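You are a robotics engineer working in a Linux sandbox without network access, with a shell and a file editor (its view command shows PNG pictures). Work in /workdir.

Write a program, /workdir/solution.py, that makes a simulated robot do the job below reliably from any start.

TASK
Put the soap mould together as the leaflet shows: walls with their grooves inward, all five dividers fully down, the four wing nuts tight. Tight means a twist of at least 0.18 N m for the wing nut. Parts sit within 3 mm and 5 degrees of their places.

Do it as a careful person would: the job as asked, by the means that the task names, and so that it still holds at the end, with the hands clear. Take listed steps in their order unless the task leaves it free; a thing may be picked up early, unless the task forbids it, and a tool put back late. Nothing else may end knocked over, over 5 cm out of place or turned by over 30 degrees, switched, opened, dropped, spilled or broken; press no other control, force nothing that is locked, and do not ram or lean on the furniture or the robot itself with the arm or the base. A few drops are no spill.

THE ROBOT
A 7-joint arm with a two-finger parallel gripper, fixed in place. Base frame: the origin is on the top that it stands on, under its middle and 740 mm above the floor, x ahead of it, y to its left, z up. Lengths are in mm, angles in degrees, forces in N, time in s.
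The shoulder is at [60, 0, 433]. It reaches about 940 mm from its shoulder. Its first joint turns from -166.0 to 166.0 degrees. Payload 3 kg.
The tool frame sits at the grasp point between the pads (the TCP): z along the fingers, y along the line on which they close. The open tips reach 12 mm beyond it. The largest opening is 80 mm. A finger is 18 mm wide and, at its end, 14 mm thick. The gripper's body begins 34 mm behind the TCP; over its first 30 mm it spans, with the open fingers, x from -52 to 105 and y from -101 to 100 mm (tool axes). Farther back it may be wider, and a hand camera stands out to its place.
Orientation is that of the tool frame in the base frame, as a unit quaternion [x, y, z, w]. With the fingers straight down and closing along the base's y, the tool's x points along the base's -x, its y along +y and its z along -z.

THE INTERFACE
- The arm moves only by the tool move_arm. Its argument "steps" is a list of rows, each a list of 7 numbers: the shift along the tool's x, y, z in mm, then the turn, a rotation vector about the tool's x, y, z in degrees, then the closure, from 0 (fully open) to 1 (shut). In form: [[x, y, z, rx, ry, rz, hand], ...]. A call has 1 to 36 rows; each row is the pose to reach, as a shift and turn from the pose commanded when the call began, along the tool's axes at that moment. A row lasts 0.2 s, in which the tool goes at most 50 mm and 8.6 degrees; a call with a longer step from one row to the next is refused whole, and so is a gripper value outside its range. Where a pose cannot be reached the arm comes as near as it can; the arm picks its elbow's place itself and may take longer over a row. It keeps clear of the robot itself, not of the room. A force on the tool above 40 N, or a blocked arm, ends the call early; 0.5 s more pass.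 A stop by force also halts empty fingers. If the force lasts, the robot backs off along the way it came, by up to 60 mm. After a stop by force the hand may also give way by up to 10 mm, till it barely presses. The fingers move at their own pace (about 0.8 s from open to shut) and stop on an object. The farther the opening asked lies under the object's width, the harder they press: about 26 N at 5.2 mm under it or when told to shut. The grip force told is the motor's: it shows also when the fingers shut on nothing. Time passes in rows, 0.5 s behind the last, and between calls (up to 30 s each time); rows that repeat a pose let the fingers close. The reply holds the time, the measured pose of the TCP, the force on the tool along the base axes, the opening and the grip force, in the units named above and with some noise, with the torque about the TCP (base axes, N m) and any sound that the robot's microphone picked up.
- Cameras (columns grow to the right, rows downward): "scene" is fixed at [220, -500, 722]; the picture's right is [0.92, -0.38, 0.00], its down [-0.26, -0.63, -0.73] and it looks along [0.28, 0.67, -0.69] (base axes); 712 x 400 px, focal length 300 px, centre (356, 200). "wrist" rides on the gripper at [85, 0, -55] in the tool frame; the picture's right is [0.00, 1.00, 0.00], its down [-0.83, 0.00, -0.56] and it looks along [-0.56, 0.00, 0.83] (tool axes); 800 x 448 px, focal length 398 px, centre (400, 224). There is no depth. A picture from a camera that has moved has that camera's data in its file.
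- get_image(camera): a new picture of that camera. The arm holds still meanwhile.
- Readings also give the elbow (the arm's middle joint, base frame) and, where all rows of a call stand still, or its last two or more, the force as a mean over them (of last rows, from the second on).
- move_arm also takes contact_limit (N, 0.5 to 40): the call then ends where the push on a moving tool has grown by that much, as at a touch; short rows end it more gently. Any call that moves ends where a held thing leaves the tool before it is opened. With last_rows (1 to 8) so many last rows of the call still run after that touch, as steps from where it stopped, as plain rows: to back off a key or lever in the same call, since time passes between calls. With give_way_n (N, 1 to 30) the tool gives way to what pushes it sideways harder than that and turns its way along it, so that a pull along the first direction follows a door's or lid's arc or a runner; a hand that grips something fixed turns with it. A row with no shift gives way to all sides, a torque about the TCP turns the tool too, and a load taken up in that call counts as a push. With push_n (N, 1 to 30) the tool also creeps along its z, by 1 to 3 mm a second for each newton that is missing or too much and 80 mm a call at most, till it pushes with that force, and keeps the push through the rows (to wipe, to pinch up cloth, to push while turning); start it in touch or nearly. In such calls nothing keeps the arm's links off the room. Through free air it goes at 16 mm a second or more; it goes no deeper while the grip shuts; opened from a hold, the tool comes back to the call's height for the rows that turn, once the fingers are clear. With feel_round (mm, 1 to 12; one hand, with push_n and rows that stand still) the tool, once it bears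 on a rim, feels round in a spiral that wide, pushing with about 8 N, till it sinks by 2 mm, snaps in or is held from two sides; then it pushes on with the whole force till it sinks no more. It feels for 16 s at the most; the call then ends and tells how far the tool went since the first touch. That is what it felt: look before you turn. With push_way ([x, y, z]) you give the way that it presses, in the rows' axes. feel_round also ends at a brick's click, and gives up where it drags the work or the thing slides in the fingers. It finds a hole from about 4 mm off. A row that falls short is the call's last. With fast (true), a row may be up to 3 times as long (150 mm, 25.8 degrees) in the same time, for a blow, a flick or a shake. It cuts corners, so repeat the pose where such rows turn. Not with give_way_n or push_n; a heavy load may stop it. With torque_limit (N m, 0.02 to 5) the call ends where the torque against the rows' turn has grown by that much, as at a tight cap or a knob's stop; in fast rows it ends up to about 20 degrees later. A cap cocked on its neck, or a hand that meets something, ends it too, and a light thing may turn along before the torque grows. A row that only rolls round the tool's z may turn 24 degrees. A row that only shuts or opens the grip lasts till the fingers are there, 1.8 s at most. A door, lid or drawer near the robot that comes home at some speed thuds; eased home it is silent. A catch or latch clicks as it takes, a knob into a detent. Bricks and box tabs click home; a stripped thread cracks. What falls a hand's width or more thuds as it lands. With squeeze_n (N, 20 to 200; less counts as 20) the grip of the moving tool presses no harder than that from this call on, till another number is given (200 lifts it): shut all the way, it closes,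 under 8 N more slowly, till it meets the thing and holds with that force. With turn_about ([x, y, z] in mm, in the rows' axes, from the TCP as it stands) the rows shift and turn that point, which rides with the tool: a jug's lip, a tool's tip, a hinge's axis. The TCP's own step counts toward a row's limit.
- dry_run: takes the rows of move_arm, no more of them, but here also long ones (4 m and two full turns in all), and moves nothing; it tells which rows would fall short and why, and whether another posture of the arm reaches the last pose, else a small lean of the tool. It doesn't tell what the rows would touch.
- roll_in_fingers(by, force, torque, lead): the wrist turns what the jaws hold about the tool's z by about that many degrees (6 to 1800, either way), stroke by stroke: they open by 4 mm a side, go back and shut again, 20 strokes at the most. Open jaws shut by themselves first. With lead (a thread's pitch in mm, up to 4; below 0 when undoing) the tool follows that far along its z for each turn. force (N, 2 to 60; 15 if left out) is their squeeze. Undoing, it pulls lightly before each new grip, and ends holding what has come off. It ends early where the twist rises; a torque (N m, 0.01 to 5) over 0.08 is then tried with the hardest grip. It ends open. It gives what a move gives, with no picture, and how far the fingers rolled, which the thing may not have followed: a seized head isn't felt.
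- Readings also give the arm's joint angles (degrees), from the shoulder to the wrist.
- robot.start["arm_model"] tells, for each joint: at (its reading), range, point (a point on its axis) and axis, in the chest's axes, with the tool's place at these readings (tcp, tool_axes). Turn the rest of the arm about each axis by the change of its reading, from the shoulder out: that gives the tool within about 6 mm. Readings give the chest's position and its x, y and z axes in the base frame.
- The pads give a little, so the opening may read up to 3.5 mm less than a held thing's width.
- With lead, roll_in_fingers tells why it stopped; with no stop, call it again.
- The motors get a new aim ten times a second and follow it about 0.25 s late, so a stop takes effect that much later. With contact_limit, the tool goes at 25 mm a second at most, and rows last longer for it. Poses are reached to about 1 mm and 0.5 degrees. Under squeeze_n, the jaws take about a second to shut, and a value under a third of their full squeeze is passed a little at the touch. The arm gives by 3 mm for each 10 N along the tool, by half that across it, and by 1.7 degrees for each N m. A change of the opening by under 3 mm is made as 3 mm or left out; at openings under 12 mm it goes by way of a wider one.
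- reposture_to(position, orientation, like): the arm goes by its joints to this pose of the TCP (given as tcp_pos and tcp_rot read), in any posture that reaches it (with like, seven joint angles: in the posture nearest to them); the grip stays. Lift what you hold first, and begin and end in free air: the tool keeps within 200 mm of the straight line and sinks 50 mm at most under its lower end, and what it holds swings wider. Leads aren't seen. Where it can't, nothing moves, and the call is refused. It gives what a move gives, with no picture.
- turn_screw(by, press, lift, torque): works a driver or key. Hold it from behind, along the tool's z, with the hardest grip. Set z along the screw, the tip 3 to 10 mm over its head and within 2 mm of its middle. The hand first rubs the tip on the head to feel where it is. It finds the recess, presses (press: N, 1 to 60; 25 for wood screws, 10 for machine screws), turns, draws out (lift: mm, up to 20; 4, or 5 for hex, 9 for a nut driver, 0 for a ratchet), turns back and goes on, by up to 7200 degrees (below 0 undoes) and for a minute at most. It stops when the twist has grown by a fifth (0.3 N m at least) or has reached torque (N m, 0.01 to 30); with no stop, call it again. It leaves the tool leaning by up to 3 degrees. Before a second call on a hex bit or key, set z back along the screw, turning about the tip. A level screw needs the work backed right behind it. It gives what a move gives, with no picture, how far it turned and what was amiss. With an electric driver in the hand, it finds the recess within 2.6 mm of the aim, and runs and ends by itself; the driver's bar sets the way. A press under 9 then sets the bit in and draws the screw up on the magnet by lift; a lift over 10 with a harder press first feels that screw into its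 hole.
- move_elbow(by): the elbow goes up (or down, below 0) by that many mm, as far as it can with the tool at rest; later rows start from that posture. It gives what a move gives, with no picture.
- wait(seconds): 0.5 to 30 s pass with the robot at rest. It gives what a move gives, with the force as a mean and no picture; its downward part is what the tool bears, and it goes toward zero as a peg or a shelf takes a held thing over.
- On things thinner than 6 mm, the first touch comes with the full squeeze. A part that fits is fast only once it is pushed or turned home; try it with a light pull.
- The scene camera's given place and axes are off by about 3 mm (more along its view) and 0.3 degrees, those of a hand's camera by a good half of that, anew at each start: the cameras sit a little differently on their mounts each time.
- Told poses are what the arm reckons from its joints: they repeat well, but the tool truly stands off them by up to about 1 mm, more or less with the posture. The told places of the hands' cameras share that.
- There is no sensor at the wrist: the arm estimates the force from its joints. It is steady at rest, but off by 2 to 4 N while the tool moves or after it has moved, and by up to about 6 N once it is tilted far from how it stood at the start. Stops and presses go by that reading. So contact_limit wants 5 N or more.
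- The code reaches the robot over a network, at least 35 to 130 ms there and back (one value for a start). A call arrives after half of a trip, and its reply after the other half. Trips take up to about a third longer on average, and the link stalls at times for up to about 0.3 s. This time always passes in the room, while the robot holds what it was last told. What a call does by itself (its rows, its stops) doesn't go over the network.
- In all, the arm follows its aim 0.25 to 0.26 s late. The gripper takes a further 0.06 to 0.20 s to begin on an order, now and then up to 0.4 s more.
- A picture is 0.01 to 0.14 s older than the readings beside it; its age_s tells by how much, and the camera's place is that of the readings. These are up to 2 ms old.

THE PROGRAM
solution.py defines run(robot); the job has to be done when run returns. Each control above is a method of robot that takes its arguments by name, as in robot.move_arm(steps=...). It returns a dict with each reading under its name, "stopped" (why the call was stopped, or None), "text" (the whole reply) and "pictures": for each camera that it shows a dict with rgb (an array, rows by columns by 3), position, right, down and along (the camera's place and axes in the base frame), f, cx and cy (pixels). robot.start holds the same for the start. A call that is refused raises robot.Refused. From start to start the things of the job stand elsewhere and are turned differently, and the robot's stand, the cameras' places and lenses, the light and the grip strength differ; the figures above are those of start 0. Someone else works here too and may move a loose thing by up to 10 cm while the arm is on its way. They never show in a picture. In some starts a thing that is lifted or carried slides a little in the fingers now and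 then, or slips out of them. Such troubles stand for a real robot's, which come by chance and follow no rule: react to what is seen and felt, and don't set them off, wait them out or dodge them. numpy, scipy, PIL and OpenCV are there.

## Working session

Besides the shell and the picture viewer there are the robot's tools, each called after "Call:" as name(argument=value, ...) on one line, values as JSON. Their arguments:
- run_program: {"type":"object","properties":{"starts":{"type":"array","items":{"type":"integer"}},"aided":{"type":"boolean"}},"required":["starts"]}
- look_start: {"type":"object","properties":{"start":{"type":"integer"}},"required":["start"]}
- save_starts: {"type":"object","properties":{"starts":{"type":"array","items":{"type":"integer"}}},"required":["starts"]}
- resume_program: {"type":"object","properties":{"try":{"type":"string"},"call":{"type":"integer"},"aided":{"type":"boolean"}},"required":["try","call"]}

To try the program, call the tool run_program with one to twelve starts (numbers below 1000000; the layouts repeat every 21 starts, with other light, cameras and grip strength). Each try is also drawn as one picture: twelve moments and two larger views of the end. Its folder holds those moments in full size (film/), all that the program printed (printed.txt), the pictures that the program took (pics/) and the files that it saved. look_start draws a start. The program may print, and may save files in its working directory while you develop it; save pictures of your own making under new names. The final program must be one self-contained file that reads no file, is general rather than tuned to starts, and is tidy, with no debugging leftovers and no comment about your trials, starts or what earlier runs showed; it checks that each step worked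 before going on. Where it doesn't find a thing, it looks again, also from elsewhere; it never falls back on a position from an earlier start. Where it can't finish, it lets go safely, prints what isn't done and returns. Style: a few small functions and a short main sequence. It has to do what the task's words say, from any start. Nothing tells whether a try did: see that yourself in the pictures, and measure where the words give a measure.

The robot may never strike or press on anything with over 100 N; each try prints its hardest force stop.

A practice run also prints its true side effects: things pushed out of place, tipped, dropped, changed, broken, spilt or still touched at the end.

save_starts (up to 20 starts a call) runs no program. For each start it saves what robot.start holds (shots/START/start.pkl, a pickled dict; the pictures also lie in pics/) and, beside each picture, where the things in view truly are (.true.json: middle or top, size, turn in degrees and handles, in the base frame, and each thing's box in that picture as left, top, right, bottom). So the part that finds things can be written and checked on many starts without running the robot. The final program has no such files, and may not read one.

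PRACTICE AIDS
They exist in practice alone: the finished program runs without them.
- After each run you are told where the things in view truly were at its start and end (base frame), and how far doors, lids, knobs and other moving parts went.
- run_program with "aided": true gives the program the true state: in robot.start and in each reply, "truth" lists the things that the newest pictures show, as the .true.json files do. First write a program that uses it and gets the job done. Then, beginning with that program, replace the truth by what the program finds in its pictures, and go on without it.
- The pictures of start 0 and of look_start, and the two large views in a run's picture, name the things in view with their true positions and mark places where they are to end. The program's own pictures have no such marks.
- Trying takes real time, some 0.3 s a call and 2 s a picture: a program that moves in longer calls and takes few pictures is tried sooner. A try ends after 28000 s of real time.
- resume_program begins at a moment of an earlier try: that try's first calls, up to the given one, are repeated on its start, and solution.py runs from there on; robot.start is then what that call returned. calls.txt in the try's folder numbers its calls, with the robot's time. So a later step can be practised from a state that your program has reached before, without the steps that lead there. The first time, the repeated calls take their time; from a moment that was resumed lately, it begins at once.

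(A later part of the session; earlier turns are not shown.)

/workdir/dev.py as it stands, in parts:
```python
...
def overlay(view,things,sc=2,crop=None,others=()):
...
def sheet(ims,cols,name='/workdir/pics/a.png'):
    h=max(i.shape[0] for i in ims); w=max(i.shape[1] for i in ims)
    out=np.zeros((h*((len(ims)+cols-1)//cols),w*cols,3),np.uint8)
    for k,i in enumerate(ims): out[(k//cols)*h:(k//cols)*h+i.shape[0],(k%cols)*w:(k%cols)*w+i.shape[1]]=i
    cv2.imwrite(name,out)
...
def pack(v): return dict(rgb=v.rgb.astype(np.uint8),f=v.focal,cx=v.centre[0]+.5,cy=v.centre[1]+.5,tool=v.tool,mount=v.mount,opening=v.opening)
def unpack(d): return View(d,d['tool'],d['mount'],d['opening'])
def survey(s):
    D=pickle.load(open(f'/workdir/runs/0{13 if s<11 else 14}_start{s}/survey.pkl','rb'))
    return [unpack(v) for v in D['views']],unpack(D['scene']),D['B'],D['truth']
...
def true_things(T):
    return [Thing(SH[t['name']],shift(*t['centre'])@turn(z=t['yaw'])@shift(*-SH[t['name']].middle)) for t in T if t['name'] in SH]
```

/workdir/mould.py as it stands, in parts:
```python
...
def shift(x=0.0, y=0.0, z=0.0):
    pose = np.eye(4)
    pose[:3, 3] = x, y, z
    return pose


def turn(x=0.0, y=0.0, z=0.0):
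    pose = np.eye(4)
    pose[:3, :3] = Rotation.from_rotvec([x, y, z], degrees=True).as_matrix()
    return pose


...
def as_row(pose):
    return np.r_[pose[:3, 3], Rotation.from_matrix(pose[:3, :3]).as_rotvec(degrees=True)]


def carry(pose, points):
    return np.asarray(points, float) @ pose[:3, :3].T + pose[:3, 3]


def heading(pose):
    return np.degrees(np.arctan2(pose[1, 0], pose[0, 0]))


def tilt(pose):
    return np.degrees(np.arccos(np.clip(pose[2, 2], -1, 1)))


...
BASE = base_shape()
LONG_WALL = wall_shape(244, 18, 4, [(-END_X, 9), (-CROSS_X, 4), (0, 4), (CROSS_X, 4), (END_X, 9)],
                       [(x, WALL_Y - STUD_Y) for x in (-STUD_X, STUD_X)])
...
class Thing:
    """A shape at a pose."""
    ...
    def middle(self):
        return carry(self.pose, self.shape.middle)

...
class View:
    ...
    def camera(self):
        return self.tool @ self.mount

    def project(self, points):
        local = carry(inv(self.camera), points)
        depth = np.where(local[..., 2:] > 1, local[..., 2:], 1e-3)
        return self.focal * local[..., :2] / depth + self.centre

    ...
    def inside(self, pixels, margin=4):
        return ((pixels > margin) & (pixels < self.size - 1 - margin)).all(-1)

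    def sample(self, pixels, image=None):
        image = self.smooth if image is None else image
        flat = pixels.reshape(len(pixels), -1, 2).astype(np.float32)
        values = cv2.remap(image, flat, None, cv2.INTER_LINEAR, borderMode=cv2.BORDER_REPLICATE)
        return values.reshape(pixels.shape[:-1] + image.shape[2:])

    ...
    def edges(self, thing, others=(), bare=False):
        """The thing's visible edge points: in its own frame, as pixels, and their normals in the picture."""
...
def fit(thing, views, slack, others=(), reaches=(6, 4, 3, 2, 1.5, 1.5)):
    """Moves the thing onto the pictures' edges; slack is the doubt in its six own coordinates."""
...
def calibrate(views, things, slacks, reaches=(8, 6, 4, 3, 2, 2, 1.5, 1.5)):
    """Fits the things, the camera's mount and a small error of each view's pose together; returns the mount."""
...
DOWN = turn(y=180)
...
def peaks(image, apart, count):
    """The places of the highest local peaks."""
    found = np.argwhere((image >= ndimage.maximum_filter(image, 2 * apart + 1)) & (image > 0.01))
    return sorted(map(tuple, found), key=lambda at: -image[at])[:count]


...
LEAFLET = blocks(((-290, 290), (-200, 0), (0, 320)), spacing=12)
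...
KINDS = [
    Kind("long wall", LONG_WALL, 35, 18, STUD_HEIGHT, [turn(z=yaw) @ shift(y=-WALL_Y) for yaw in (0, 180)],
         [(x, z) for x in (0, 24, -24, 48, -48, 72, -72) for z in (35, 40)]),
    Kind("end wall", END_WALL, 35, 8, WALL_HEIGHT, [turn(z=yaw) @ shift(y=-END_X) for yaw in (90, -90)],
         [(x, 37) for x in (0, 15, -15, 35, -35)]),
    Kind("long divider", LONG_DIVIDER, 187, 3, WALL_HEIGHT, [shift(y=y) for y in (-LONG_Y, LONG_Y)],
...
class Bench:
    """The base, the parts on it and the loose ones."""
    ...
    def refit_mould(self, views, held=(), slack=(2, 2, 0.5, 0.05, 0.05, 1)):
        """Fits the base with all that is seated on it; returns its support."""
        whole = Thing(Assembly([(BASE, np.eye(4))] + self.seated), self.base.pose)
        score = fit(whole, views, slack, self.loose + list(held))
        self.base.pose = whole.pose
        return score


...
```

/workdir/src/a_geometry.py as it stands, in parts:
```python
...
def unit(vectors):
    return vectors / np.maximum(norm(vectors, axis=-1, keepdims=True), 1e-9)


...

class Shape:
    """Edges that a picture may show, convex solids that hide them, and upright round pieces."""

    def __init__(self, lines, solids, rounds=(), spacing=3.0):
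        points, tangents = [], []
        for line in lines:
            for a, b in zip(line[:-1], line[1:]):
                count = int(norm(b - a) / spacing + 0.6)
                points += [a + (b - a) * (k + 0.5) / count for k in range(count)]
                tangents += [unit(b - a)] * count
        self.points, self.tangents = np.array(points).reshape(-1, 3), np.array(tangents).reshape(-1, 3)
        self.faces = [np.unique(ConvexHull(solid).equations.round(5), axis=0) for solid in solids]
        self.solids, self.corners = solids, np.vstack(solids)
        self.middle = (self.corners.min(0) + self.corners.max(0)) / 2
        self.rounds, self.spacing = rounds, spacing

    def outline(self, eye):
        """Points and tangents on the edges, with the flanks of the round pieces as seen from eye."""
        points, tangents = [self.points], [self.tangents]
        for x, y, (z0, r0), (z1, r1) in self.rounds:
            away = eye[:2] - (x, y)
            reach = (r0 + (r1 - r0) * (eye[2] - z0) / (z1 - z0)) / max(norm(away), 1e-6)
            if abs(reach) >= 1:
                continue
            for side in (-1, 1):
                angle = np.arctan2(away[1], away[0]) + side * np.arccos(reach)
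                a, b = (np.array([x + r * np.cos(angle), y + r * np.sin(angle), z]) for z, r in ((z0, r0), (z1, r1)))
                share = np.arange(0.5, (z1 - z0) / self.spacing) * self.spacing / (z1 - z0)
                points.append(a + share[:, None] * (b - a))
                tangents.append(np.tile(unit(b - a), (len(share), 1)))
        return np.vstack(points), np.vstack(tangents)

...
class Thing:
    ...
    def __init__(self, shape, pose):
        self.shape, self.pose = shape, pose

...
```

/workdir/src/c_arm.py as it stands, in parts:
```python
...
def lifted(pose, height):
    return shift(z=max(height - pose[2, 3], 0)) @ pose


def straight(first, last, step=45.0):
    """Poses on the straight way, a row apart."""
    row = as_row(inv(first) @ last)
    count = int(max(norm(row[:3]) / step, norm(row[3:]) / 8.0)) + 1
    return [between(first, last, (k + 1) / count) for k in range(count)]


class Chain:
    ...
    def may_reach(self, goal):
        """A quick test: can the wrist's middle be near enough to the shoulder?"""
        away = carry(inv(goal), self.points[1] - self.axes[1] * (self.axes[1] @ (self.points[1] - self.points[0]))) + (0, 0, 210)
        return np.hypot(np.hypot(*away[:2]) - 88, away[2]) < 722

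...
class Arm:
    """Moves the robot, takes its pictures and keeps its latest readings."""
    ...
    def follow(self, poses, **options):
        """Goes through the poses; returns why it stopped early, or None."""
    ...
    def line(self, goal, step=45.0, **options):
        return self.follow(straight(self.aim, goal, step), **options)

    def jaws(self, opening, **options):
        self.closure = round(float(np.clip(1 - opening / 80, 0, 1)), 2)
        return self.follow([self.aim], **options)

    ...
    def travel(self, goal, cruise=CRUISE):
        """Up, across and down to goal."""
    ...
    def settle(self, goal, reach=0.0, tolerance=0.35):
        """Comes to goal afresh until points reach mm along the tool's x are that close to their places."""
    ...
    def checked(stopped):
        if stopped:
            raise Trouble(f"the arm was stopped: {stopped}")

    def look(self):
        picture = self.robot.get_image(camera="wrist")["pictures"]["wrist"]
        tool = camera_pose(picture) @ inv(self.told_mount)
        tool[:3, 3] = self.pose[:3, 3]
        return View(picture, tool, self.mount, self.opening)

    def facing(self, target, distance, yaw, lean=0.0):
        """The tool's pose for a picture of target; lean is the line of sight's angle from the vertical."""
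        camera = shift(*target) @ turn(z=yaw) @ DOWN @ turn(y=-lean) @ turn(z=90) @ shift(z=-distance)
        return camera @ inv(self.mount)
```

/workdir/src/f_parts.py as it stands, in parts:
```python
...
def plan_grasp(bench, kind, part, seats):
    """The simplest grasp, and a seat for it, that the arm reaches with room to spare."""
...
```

```bash
cd /workdir && python3 - <<'EOF'
p='src/c_arm.py'; s=open(p).read()
s=s.replace("carry(inv(goal), self.points[1] - self.axes[1] * (self.axes[1] @ (self.points[1] - self.points[0])))","carry(inv(goal), self.points[0])")
open(p,'w').write(s)
EOF
cat >> src/f_parts.py <<'EOF'


def take(bench, kind, part, seats):
    """Grips the part and lifts it; returns the tool's pose on it and the seat it is meant for."""
    arm = bench.arm
    grasp, seat = plan_grasp(bench, kind, part, seats)
    arm.travel(grasp.way(part)[0])
    arm.jaws(grasp.opening)
    view = arm.look()
    old = part.pose
    score = fit(part, [view], (4, 4, 0.5, 0.3, 0.3, 2), bench.things)
    log("pregrasp", kind.name, score, as_row(inv(old) @ part.pose), view=view, things=[part])
    way = grasp.way(part)
    arm.checked(arm.line(way[0]))
    arm.checked(arm.line(way[1], contact_limit=10))
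    arm.checked(arm.line(way[2], contact_limit=10))
    arm.jaws(0)
    log("closed", arm.opening, arm.force, as_row(inv(way[2]) @ arm.pose))
    grip = inv(part.pose @ grasp.tipped) @ arm.pose
    bench.loose.remove(part)
    if not grasp.tipped[1, 2]:
        held, view = Thing(part.shape, arm.pose @ inv(grasp.grip)), arm.look()
        score = fit(held, [view], (3, 0.5, 3, 0.3, 3, 0.5), reaches=(12, 8, 5, 3, 2, 2))
        log("standing", score, as_row(inv(part.pose) @ held.pose), view=view, things=[held])
    arm.checked(arm.follow(straight(arm.aim, way[1], 6) + straight(way[1], way[0], 30)))
    log("lifted", arm.opening, arm.force)
    return grasp.grip, seat


def insert(bench, kind, grip, seat):
    arm = bench.arm
    arm.travel(bench.base.pose @ shift(z=78) @ seat @ grip)
    arm.checked(arm.line(bench.base.pose @ shift(z=kind.entry + 8) @ seat @ grip))
    view = arm.look()
    held = Thing(kind.shape, view.tool @ inv(grip))
    score = fit(held, [view], (3, 0.5, 3, 0.3, 3, 0.5), reaches=(12, 8, 5, 3, 2, 2))
    log("held", score, as_row(grip @ inv(view.tool) @ held.pose))
    grip, old = inv(held.pose) @ view.tool, bench.base.pose
    score = bench.refit_mould([view], [held])
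    log("mould", score, as_row(inv(old) @ bench.base.pose), view=view, things=bench.mould + [held])
    goal = bench.base.pose @ seat @ grip
    tries = arm.settle(shift(z=kind.entry + 4) @ goal, kind.shape.corners[:, 0].max())
    log("settled", tries, as_row(inv(goal) @ arm.pose), arm.force)
    for level in (kind.entry - 6, 20, 3, -2):
        stopped = arm.line(shift(z=level) @ goal, contact_limit=10)
        log("down", stopped, as_row(inv(goal) @ arm.pose), arm.force)
        if stopped:
            break
    arm.jaws(kind.thickness + 12)
    bench.seated.append((kind.shape, seat))
    arm.checked(arm.line(shift(z=80) @ goal))
EOF
cat >> dev.py <<'EOF'
NLOG=[0]
def log(*a,view=None,things=()):
    print(*[('%.2f'%x if isinstance(x,float) else x) for x in a])
    if view is not None:
        NLOG[0]+=1; cv2.imwrite('v%02d_%s.jpg'%(NLOG[0],a[0]),overlay(view,things,1))
        pickle.dump((pack(view),[([k for k,v in vars(M).items() if v is t.shape][0],t.pose) for t in things]),open('v%02d_%s.pkl'%(NLOG[0],a[0]),'wb'))
M.log=log
def load(path):
    d,ts=pickle.load(open(path,'rb')); return unpack(d),[Thing(getattr(M,n),p) for n,p in ts]
def aided_bench(robot,s):
    a=Arm(robot); V,S,B,T=survey(s%21); b=Bench(a); b.base=Thing(BASE,B); b.loose=true_things([t for t in T if t.get('tilt',0)<30])
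    b.leaflet=[Thing(LEAFLET,B@shift(0,-148,-26)@turn(x=29.5))]
    a.line(lifted(a.pose,400)); views=[]
    for x,y,yw,lean in ((150,60,0,20),(60,60,180,15),(20,60,90,0),(-60,60,-60,10)):
        a.travel(a.facing(carry(B,(x,y,0)),290,heading(B)+yw,lean)); views.append(a.look())
    a.mount=calibrate(views,[b.base],[(5,5,.3,.05,.05,2)]); print('mount',as_row(inv(a.told_mount)@a.mount))
    return b,T
EOF
cat > solution.py <<'EOF'
import sys; sys.path.insert(0,'/workdir')
from dev import *
def run(robot):
    b,T=aided_bench(robot,11)
    for k in KINDS:
        seats=list(k.seats)
        for p in sorted([p for p in b.loose if p.shape is k.shape],key=lambda p:norm(p.middle[:2]-b.base.pose[:2,3])):
            grip,seat=take(b,k,p,seats if k.shape is LONG_WALL else seats[:1]); seats=[x for x in seats if norm(x[:3,3]-seat[:3,3])>1]
            insert(b,k,grip,seat)
EOF
```

```text
(no output)
```

Call:
run_program(starts=[11], aided=true)

```text
start 11: the program crashed; ended at 165 s after 105 calls; force stops 0; side effects: mould end0 is still touched; picture: runs/016_start11/film.png
truly, at the start (base frame, mm): long wall middle [825.0, 225.0, 31.0], turned -90.0 degrees; end wall middle [245.0, 163.0, 31.0], turned -180.0 degrees; long wall middle [770.0, 225.0, 31.0], turned -90.0 degrees; end wall middle [245.0, 115.0, 31.0], turned -180.0 degrees; long divider middle [718.0, 225.0, 39.0], turned -90.0 degrees; long divider middle [673.0, 225.0, 39.0], turned -90.0 degrees; cross divider middle [245.0, 211.0, 39.0], turned 180.0 degrees; cross divider middle [245.0, 256.0, 39.0], turned -180.0 degrees; cross divider middle [245.0, 301.0, 39.0], turned -180.0 degrees; wing nut middle [422.0, 358.0, 14.0], turned -96.0 degrees; wing nut middle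 [479.0, 379.0, 14.0], turned 109.0 degrees; wing nut middle [608.0, 354.0, 13.0], turned 1.0 degrees; wing nut middle [298.0, 402.0, 13.0], turned -123.0 degrees; soap mould board middle [500.0, 250.0, 10.0], turned -180.0 degrees; mould base middle [500.0, 195.0, 48.0], turned 180.0 degrees; leaflet middle [542.0, -54.0, 133.0], turned -174.0 degrees
truly, at the end (base frame, mm): long wall middle [502.0, 271.0, 51.0], turned 178.0 degrees; end wall middle [599.0, 193.0, 73.0], turned 90.0 degrees; long wall middle [504.0, 130.0, 51.0], turned -5.0 degrees; end wall middle [402.0, 199.0, 75.0], turned -90.0 degrees; long divider middle [718.0, 225.0, 39.0], turned -90.0 degrees; long divider middle [673.0, 225.0, 39.0], turned -90.0 degrees; cross divider middle [245.0, 211.0, 39.0], turned 180.0 degrees; cross divider middle [245.0, 256.0, 39.0], turned 180.0 degrees; cross divider middle [245.0, 301.0, 39.0], turned 180.0 degrees; wing nut middle [423.0, 359.0, 14.0], turned -96.0 degrees; wing nut middle [479.0, 378.0, 14.0], turned 109.0 degrees; wing nut middle [608.0, 354.0, 13.0], turned 1.0 degrees; wing nut middle [298.0, 402.0, 13.0], turned -123.0 degrees; mould base middle [510.0, 202.0, 48.0], turned 175.0 degrees; soap mould board middle [500.0, 250.0, 10.0], turned 180.0 degrees; leaflet middle [542.0, -54.0, 133.0], turned -174.0 degrees
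 as much as was asked; the commanded pose now lies on the row's line, as far along as the tool got [  0.85  -0.57 -31.34   0.16   0.3   -0.21] [-4.4 -0.2  1.8]
pregrasp end wall 0.73 [-0.74  0.06  0.12 -0.02  0.09  0.02]
closed 8.00 [ 0.2 -0.4  2.2] [ 0.92  0.32 -0.35 -0.02  0.03  0.25]
standing 0.67 [ 1.6   0.38  1.51  0.04 -1.47 -0.23]
lifted 8.00 [-0.6 -0.8  0.1]
held 0.73 [ 2.06  0.06 -0.4   0.01 -0.51 -0.07]
mould 0.26 [-1.07 -0.31  3.16  0.06  0.05 -0.13]
settled 3 [  0.08  -0.1  -48.56  -0.23   0.25  -0.28] [-0.9  0.6  2.2]
down None [ -0.67  -0.5  -42.67   0.25   0.41  -0.12] [-0.6  2.3 10. ]
down stopped in row 1: the force on the tool changed by as much as was asked; the commanded pose now lies on the row's line, as far along as the tool got [ -4.21  -1.17 -26.09   0.01   0.01  -0.36] [-1.  -0.4  2.1]
repost [ 57.9   4.1 -31.4 167.7  21.   21.    6.2] [ 24.43   3.51   0.   168.    14.52  20.05  10.29]
pregrasp end wall 0.70 [ 0.16  0.06  0.06 -0.    0.   -0.09]
closed 8.00 [-0.3 -0.9  2.3] [ 0.38 -0.14 -0.16  0.24  0.06  0.05]
standing 0.71 [-0.02  0.24  0.56  0.26  0.23 -0.04]
lifted 8.00 [0.8 2.  0.9]
held 0.60 [ 1.43 -0.05 -1.38  0.03 -1.92 -0.07]
mould 0.33 [-0.27  0.69  0.11  0.03  0.04 -0.1 ]
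settled 0 [  8.5   -0.23 -48.42  -0.12   0.12   0.02] [-1.  -0.7  0.8]
down stopped in row 1: the force on the tool changed by as much as was asked; the commanded pose now lies on the row's line, as far along as the tool got [  6.67  -0.63 -42.15   0.12   0.04   0.05] [0.  0.5 1.7]
pregrasp long divider 0.73 [ 0.41 -0.63  0.07 -0.36 -0.03 -0.05]
Traceback (most recent call last):
  File "solution.py", line 8, in run
    grip,seat=take(b,k,p,seats if k.shape is LONG_WALL else seats[:1]); seats=[x for x in seats if norm(x[:3,3]-seat[:3,3])>1]
              ~~~~^^^^^^^^^^^^^^^^^^^^^^^^^^^^^^^^^^^^^^^^^^^^^^^^^^^^
  File "/workdir/mould.py", line 855, in take
    arm.checked(arm.line(way[2], contact_limit=10))
    ~~~~~~~~~~~^^^^^^^^^^^^^^^^^^^^^^^^^^^^^^^^^^^^
  File "/workdir/mould.py", line 566, in checked
    raise Trouble(f"the arm was stopped: {stopped}")
mould.Trouble: the arm was stopped: stopped in row 1: the force on the tool changed by as much as was asked; the commanded pose now lies on the row's line, as far along as the tool got
```

```bash
cd /workdir/runs/016_start11 && sed 's/stopped in row \([0-9]*\): the force on the tool changed.*tool got/STOP\1/' printed.txt | head -40; ls
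```

```text
mount [ 0.83 -0.35  1.14  0.05 -0.13  0.3 ]
pregrasp long wall 0.78 [-0.08  0.14 -0.44 -0.05  0.22 -0.02]
closed 17.90 [-0.8  0.1  1.5] [ 0.56  0.02  0.17 -0.05  0.1  -0.02]
standing 0.69 [ 0.18  0.18 -0.47  0.03 -0.18  0.01]
lifted 17.90 [-0.7  0.  -0.6]
held 0.63 [ 1.09  0.08 -0.3  -0.03 -0.56 -0.07]
mould 0.71 [ 0.89  1.28  0.09  0.   -0.    0.  ]
settled 2 [  1.09   0.04 -65.21   0.12  -0.21  -0.08] [ 1.  -0.7 -0.2]
down None [  0.89  -0.26 -54.81   0.12   0.02   0.03] [-0.4 -1.5  0.2]
down None [  0.26  -0.46 -20.71   0.    -0.21   0.03] [-0.2 -0.6  0.6]
down None [-0.01 -0.56 -2.92  0.   -0.09  0.03] [ 0.  -1.1  0.2]
down STOP1 [-0.02 -0.36 -1.42  0.   -0.21 -0.08] [-0.7  0.3  1.7]
repost [ 26.5  67.6 -18.3  54.5  18.8  56.5 100. ] [ 16.66  65.75  -0.    55.44  -1.39  55.   107.42]
pregrasp long wall 0.78 [-0.21  0.09 -0.51 -0.08  0.22 -0.01]
closed 17.90 [-0.5 -1.4  1.2] [-0.15  0.16  0.04 -0.05  0.18  0.06]
lifted 17.90 [ 0.3 -0.4 -1.2]
repost [ -20.4   40.    47.   128.5  -55.2   35.1 -111.3] [  31.32   26.24   -0.    132.81   -0.08   20.96 -148.56]
held 0.33 [ 7.82  0.44 -3.26 -0.1  -4.93  0.86]
mould 0.22 [-0.14 -0.03 -0.57 -0.   -0.03 -0.35]
settled 9 [  6.17   0.33 -64.6    0.15   0.07  -0.09] [ 0.   0.3 -1. ]
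down None [  4.49   0.03 -54.61   0.15   0.07  -0.09] [-3.  -0.5  0.8]
down STOP1 [  0.85  -0.57 -31.34   0.16   0.3   -0.21] [-4.4 -0.2  1.8]
pregrasp end wall 0.73 [-0.74  0.06  0.12 -0.02  0.09  0.02]
closed 8.00 [ 0.2 -0.4  2.2] [ 0.92  0.32 -0.35 -0.02  0.03  0.25]
standing 0.67 [ 1.6   0.38  1.51  0.04 -1.47 -0.23]
lifted 8.00 [-0.6 -0.8  0.1]
held 0.73 [ 2.06  0.06 -0.4   0.01 -0.51 -0.07]
mould 0.26 [-1.07 -0.31  3.16  0.06  0.05 -0.13]
settled 3 [  0.08  -0.1  -48.56  -0.23   0.25  -0.28] [-0.9  0.6  2.2]
down None [ -0.67  -0.5  -42.67   0.25   0.41  -0.12] [-0.6  2.3 10. ]
down STOP1 [ -4.21  -1.17 -26.09   0.01   0.01  -0.36] [-1.  -0.4  2.1]
repost [ 57.9   4.1 -31.4 167.7  21.   21.    6.2] [ 24.43   3.51   0.   168.    14.52  20.05  10.29]
pregrasp end wall 0.70 [ 0.16  0.06  0.06 -0.    0.   -0.09]
closed 8.00 [-0.3 -0.9  2.3] [ 0.38 -0.14 -0.16  0.24  0.06  0.05]
standing 0.71 [-0.02  0.24  0.56  0.26  0.23 -0.04]
lifted 8.00 [0.8 2.  0.9]
held 0.60 [ 1.43 -0.05 -1.38  0.03 -1.92 -0.07]
mould 0.33 [-0.27  0.69  0.11  0.03  0.04 -0.1 ]
settled 0 [  8.5   -0.23 -48.42  -0.12   0.12   0.02] [-1.  -0.7  0.8]
down STOP1 [  6.67  -0.63 -42.15   0.12   0.04   0.05] [0.  0.5 1.7]
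calls.txt
film
film.png
pics
printed.txt
solution.py
v01_pregrasp.jpg
v01_pregrasp.pkl
v02_standing.jpg
v02_standing.pkl
v03_mould.jpg
v03_mould.pkl
v04_pregrasp.jpg
v04_pregrasp.pkl
v05_mould.jpg
v05_mould.pkl
v06_pregrasp.jpg
v06_pregrasp.pkl
v07_standing.jpg
v07_standing.pkl
v08_mould.jpg
v08_mould.pkl
v09_pregrasp.jpg
v09_pregrasp.pkl
v10_standing.jpg
v10_standing.pkl
v11_mould.jpg
v11_mould.pkl
v12_pregrasp.jpg
v12_pregrasp.pkl
```

View /workdir/runs/016_start11/film.png

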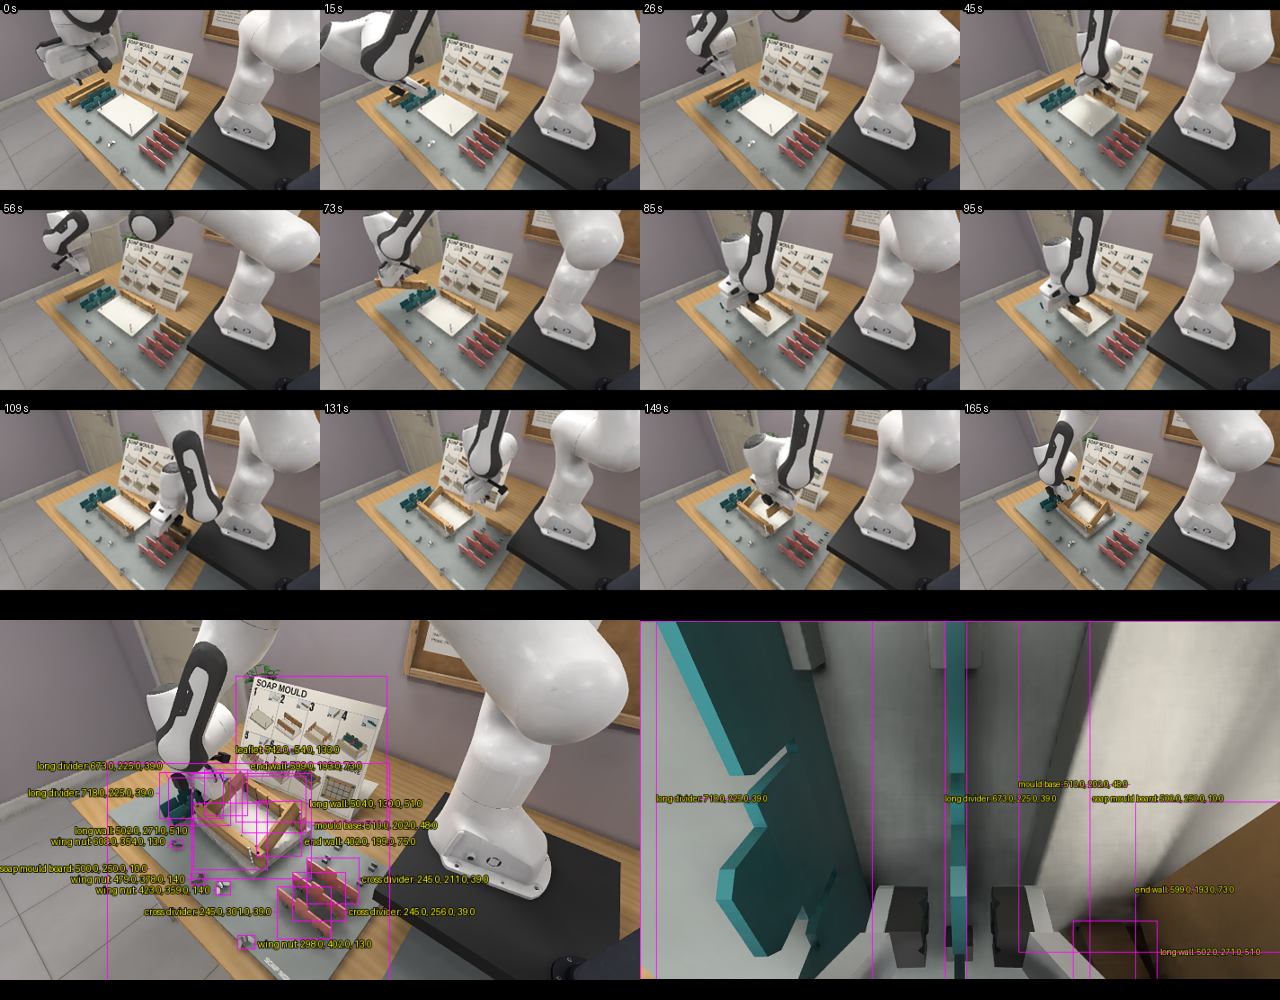

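```bash
cd /workdir/runs/016_start11 && python3 -c "
import sys; sys.path.insert(0,'/workdir')
from dev import *
sheet([cv2.imread(f) for f in ['v02_standing.jpg','v03_mould.jpg','v04_pregrasp.jpg','v05_mould.jpg']],2)"; sed -n 22,62p calls.txt | cut -c1-170
```

```text
22 40.0 s move_arm
23 40.3 s get_image
24 41.4 s move_arm
25 42.5 s move_arm
26 43.5 s move_arm
27 44.5 s move_arm
28 46.6 s move_arm
29 47.9 s move_arm
30 49.0 s move_arm
31 50.0 s move_arm
32 51.8 s move_arm
33 56.2 s move_arm
34 57.5 s reposture_to
35 58.6 s move_arm
36 58.7 s get_image
37 59.6 s move_arm
38 63.9 s move_arm
39 65.3 s move_arm
40 66.3 s move_arm
41 68.5 s move_arm
42 73.3 s move_arm
43 78.0 s move_arm
44 79.2 s move_arm
45 81.7 s reposture_to
46 82.5 s move_arm
47 83.4 s move_arm
48 83.5 s get_image
49 84.7 s move_arm
50 85.7 s move_arm
51 86.7 s move_arm
52 87.8 s move_arm
53 88.8 s move_arm
54 89.8 s move_arm
55 90.9 s move_arm
56 92.0 s move_arm
57 93.0 s move_arm
58 94.0 s move_arm
59 95.1 s move_arm
60 97.0 s move_arm
61 98.5 s move_arm
62 99.5 s move_arm
```

View /workdir/pics/a.png

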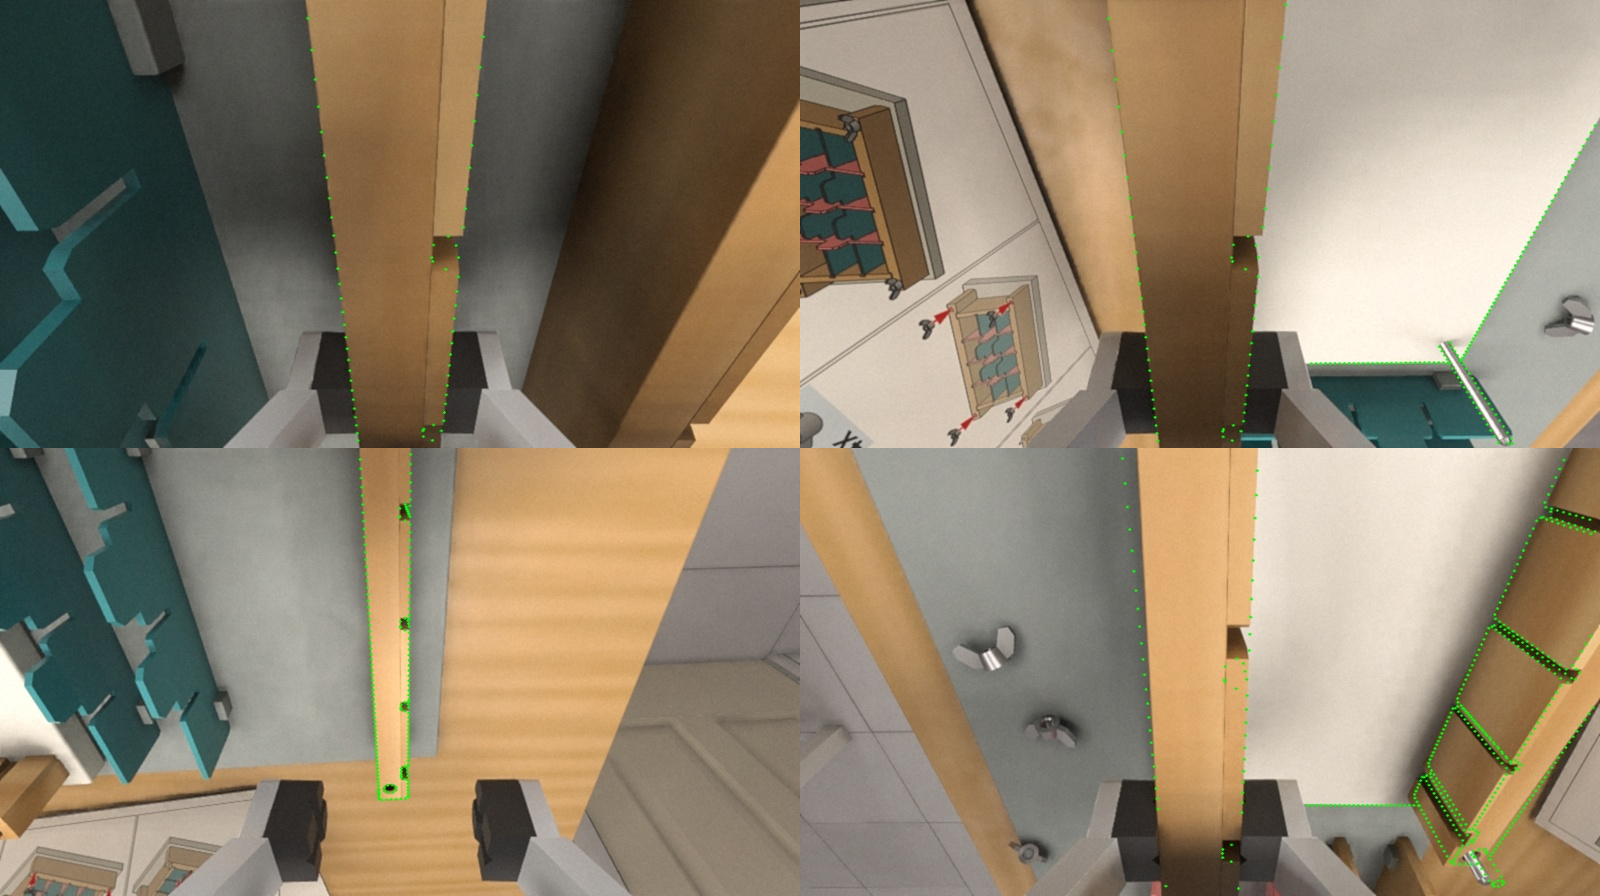

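```bash
cd /workdir && python3 - <<'EOF'
p='src/a_geometry.py'; s=open(p).read()
old=s[s.index("    def __init__(self, lines, solids, rounds=(), spacing=3.0):"):s.index("        self.faces =")]
new='''    def __init__(self, lines, solids, rounds=(), spacing=3.0):
        self.points, self.tangents, _ = dotted(lines, spacing)
        self.dots = dotted(lines, 0.5)
'''
s=s.replace(old,new)
s=s.replace('''class Shape:''','''def dotted(lines, spacing):
    """Points along the lines, their tangents, and the widest spacing at which each is still kept."""
    points, tangents, ranks = [np.zeros((0, 3))], [np.zeros((0, 3))], [np.zeros(0)]
    for line in lines:
        for a, b in zip(line[:-1], line[1:]):
            steps = np.arange(int(norm(b - a) / spacing + 0.6))
            points.append(a + (b - a) * (steps[:, None] + 0.5) / max(len(steps), 1))
            tangents.append(np.tile(unit(b - a), (len(steps), 1)))
            offsets = steps - len(steps) // 2
            ranks.append(np.where(offsets, (offsets & -offsets) * spacing, 2 * norm(b - a)))
    return np.vstack(points), np.vstack(tangents), np.concatenate(ranks)


class Shape:''')
s=s.replace('''        points, tangents = [self.points], [self.tangents]
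        for x''','''        kept = self.dots[2] > np.maximum(norm(self.dots[0] - eye, axis=1) * self.spacing / 400, 0.1)
        points, tangents = [self.dots[0][kept]], [self.dots[1][kept]]
        for x''')
open(p,'w').write(s)
EOF
cat > t16.py <<'EOF'
from dev import *
ims=[]
for f in ('v02_standing','v03_mould','v07_standing','v10_standing'):
    v,ts=load(f'runs/016_start11/{f}.pkl'); t=ts[-1]; p=t.pose
    sc=fit(t,[v],(3,0.5,3,.3,3,.5),reaches=(8,5,3,2,2,2)); print(f,sc,as_row(inv(p)@t.pose),as_row(inv(v.tool@DOWN)@t.pose))
    im=cv2.resize(v.rgb.astype(np.uint8)[...,::-1],None,fx=3,fy=3,interpolation=cv2.INTER_CUBIC); im=np.clip(im*1.4,0,255).astype(np.uint8)
    for q in v.edges(t)[1]: cv2.circle(im,tuple(((q+.5)*24-4).round().astype(int)),10,(0,255,0),-1,cv2.LINE_AA,3)
    ims.append(im[250:,960:1440])
sheet(ims,4)
EOF
python3 t16.py
```

```text
v02_standing 0.7687016381722164 [ 0.    0.05  0.02  0.07 -0.01 -0.  ] [  0.86   0.14 -35.28  -0.01  -0.39  -0.04]
v03_mould 0.6949799814598602 [ 0.   -0.02  0.   -0.01  0.01 -0.  ] [  1.09   0.07 -35.3   -0.04  -0.55  -0.07]
v07_standing 0.7603852712047457 [-0.03  0.01  0.13  0.   -0.04  0.01] [ 17.56   0.12 -35.67   0.04  -1.62  -0.02]
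v10_standing 0.8092741295608682 [ 0.05  0.03  0.18  0.03 -0.05 -0.  ] [  7.92  -0.02 -35.63 -19.18   0.2  178.91]
```

View /workdir/pics/a.png

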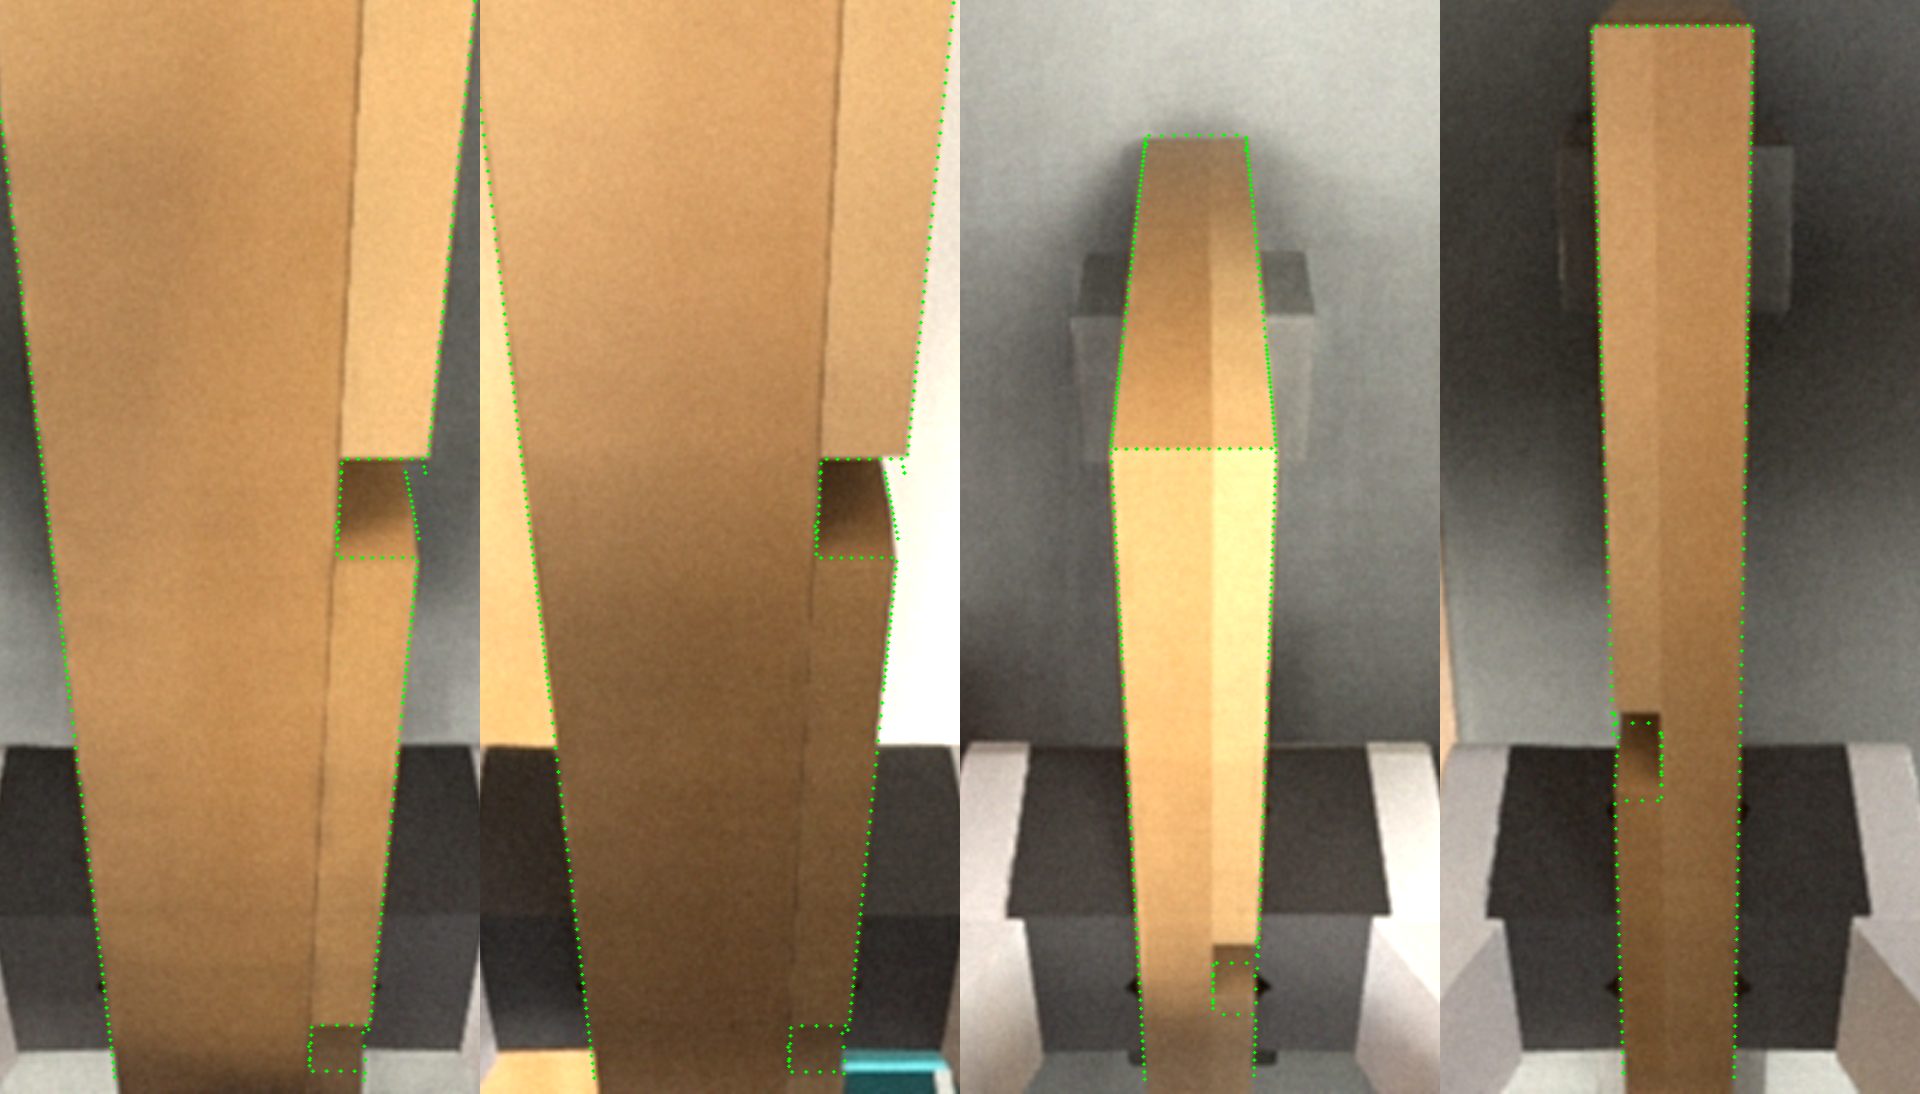

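```bash
cd /workdir && cat > t17.py <<'EOF'
from dev import *
def cross_edges(v,t,level,y,x0,x1):
    xs=np.arange(x0,x1,0.05); P=np.c_[xs,0*xs+y,0*xs+level]
    c=np.mean([v.sample(v.project(carry(t.pose,P+(0,d,0)))) for d in (-.5,-.25,0,.25,.5)],0)
    px=v.project(carry(t.pose,P)); g=norm(c[4:]-c[:-4],axis=1)/norm(px[4:]-px[:-4],axis=1); g=ndimage.gaussian_filter1d(g*v.inside(px[2:-2]),2)
    return [(round(xs[2+i[0]],2),round(g[i],1)) for i in peaks(g[:,None].reshape(-1),12,6)]
def widths(v,t,level,xs,h):
    out=[]
    for x in xs:
        ys=np.arange(-h-2,h+2,0.02); P=np.c_[0*ys+x,ys,0*ys+level]
        c=np.mean([v.sample(v.project(carry(t.pose,P+(d,0,0)))) for d in (-1,-.5,0,.5,1)],0); g=ndimage.gaussian_filter1d(norm(c[4:]-c[:-4],axis=1),3); y=ys[2:-2]
        a,b=y[y<-h+1][g[y<-h+1].argmax()],y[y>h-1][g[y>h-1].argmax()]; out.append((x,round(a,2),round(b,2)))
    return out
for f,g in (('v02_standing','v01_pregrasp'),('v07_standing','v06_pregrasp'),('v10_standing','v09_pregrasp')):
    v,_=load(f'runs/016_start11/{f}.pkl'); v0,ts=load(f'runs/016_start11/{g}.pkl'); t=ts[0]; print(f,t.pose[:3,3],tilt(t.pose))
    t.pose=shift(*t.pose[:2,3],8)@turn(z=heading(t.pose)); fit(t,[v,v0],(3,1,0,0,0,1),reaches=(8,5,3,2,2,2))
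    print(' cam',carry(inv(t.pose),v.camera[:3,3])); s=np.sign(carry(inv(t.pose),v.camera[:3,3])[0]); h=9 if t.shape is LONG_WALL else 4
    for w in (v,v0): print(' top',sorted(cross_edges(w,t,45,h-1.5,-130,130)))
    print(' bottom',sorted(cross_edges(v,t,0,0,s*66-5,s*66+5))[:6])
    print(widths(v,t,45,s*np.array([5,10,30,40,55,62]),h))
EOF
python3 t17.py
```

```text
v02_standing [770.14 225.08   8.06] 0.23068987015520795
 cam [-83.12   0.27  89.87]
 top [(np.float64(-51.05), np.float64(44.4)), (np.float64(-47.5), np.float64(6.9)), (np.float64(-46.6), np.float64(7.1)), (np.float64(-44.8), np.float64(5.5)), (np.float64(-10.5), np.float64(3.9)), (np.float64(-3.45), np.float64(23.6))]
 top [(np.float64(-2.75), np.float64(80.2)), (np.float64(3.25), np.float64(80.7)), (np.float64(45.2), np.float64(100.7)), (np.float64(51.3), np.float64(71.9)), (np.float64(93.55), np.float64(84.5)), (np.float64(103.8), np.float64(76.1))]
 bottom [(np.float64(-69.7), np.float64(2.2)), (np.float64(-68.3), np.float64(0.8)), (np.float64(-67.4), np.float64(0.8)), (np.float64(-66.35), np.float64(1.2)), (np.float64(-64.85), np.float64(1.5)), (np.float64(-63.3), np.float64(1.1))]
[(np.float64(-5.0), np.float64(-8.84), np.float64(9.02)), (np.float64(-10.0), np.float64(-8.84), np.float64(8.98)), (np.float64(-30.0), np.float64(-8.94), np.float64(9.02)), (np.float64(-40.0), np.float64(-8.82), np.float64(8.96)), (np.float64(-55.0), np.float64(-8.96), np.float64(8.96)), (np.float64(-62.0), np.float64(-8.94), np.float64(8.94))]
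v07_standing [245.74 162.94   8.62] 0.08971988284741853
 cam [-99.7    0.37  92.66]
 top [(np.float64(-81.8), np.float64(9.2)), (np.float64(-75.65), np.float64(3.6)), (np.float64(-65.95), np.float64(25.7)), (np.float64(-24.5), np.float64(46.9)), (np.float64(-20.55), np.float64(5.3)), (np.float64(-16.0), np.float64(4.4))]
 top [(np.float64(-66.1), np.float64(32.2)), (np.float64(-24.7), np.float64(66.2)), (np.float64(-18.8), np.float64(63.4)), (np.float64(18.0), np.float64(57.7)), (np.float64(24.45), np.float64(40.0)), (np.float64(65.6), np.float64(62.9))]
 bottom [(np.float64(-69.75), np.float64(2.5)), (np.float64(-68.55), np.float64(2.2)), (np.float64(-66.15), np.float64(6.1)), (np.float64(-64.8), np.float64(14.4)), (np.float64(-63.45), np.float64(1.4)), (np.float64(-61.55), np.float64(1.5))]
[(np.float64(-5.0), np.float64(-4.02), np.float64(4.1)), (np.float64(-10.0), np.float64(-5.24), np.float64(4.2)), (np.float64(-30.0), np.float64(-4.02), np.float64(4.16)), (np.float64(-40.0), np.float64(-4.04), np.float64(4.14)), (np.float64(-55.0), np.float64(-4.08), np.float64(4.08)), (np.float64(-62.0), np.float64(-4.06), np.float64(4.1))]
v10_standing [244.84 114.94   8.56] 0.005013235626561252
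 cam [ 70.22  -0.59 108.31]
 top [(np.float64(18.85), np.float64(4.5)), (np.float64(19.55), np.float64(4.4)), (np.float64(21.55), np.float64(5.7)), (np.float64(24.5), np.float64(33.4)), (np.float64(66.0), np.float64(27.1)), (np.float64(67.4), np.float64(4.8))]
 top [(np.float64(-105.95), np.float64(4.2)), (np.float64(-66.05), np.float64(18.4)), (np.float64(-24.9), np.float64(59.9)), (np.float64(-21.7), np.float64(6.8)), (np.float64(-20.15), np.float64(13.6)), (np.float64(-18.55), np.float64(34.9))]
 bottom [(np.float64(61.6), np.float64(1.6)), (np.float64(63.05), np.float64(30.1)), (np.float64(65.9), np.float64(14.4)), (np.float64(67.4), np.float64(3.9)), (np.float64(68.85), np.float64(5.3)), (np.float64(70.85), np.float64(2.3))]
[(np.float64(5.0), np.float64(-4.1), np.float64(4.08)), (np.float64(10.0), np.float64(-4.04), np.float64(4.14)), (np.float64(30.0), np.float64(-4.06), np.float64(4.04)), (np.float64(40.0), np.float64(-4.06), np.float64(4.1)), (np.float64(55.0), np.float64(-4.1), np.float64(4.08)), (np.float64(62.0), np.float64(-4.12), np.float64(4.08))]
```

```bash
cd /workdir && ls geo | head -30; python3 - <<'EOF'
from dev import *
ims=[]
for f in ('v06_pregrasp','v07_standing','v09_pregrasp','v12_pregrasp'):
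    v,_=load(f'runs/016_start11/{f}.pkl'); ims.append(np.clip((v.rgb[...,::-1]/255)**.7*255,0,255).astype(np.uint8))
sheet(ims,2)
EOF
```

```text
00.png
01.png
02.png
03.png
04.png
05.png
06.png
07.png
08.png
09.png
10.png
11.png
12.png
13.png
14.png
15.png
16.png
17.png
18.png
19.png
20.png
21.png
22.png
23.png
24.png
25.png
26.png
27.png
28.png
29.png
```

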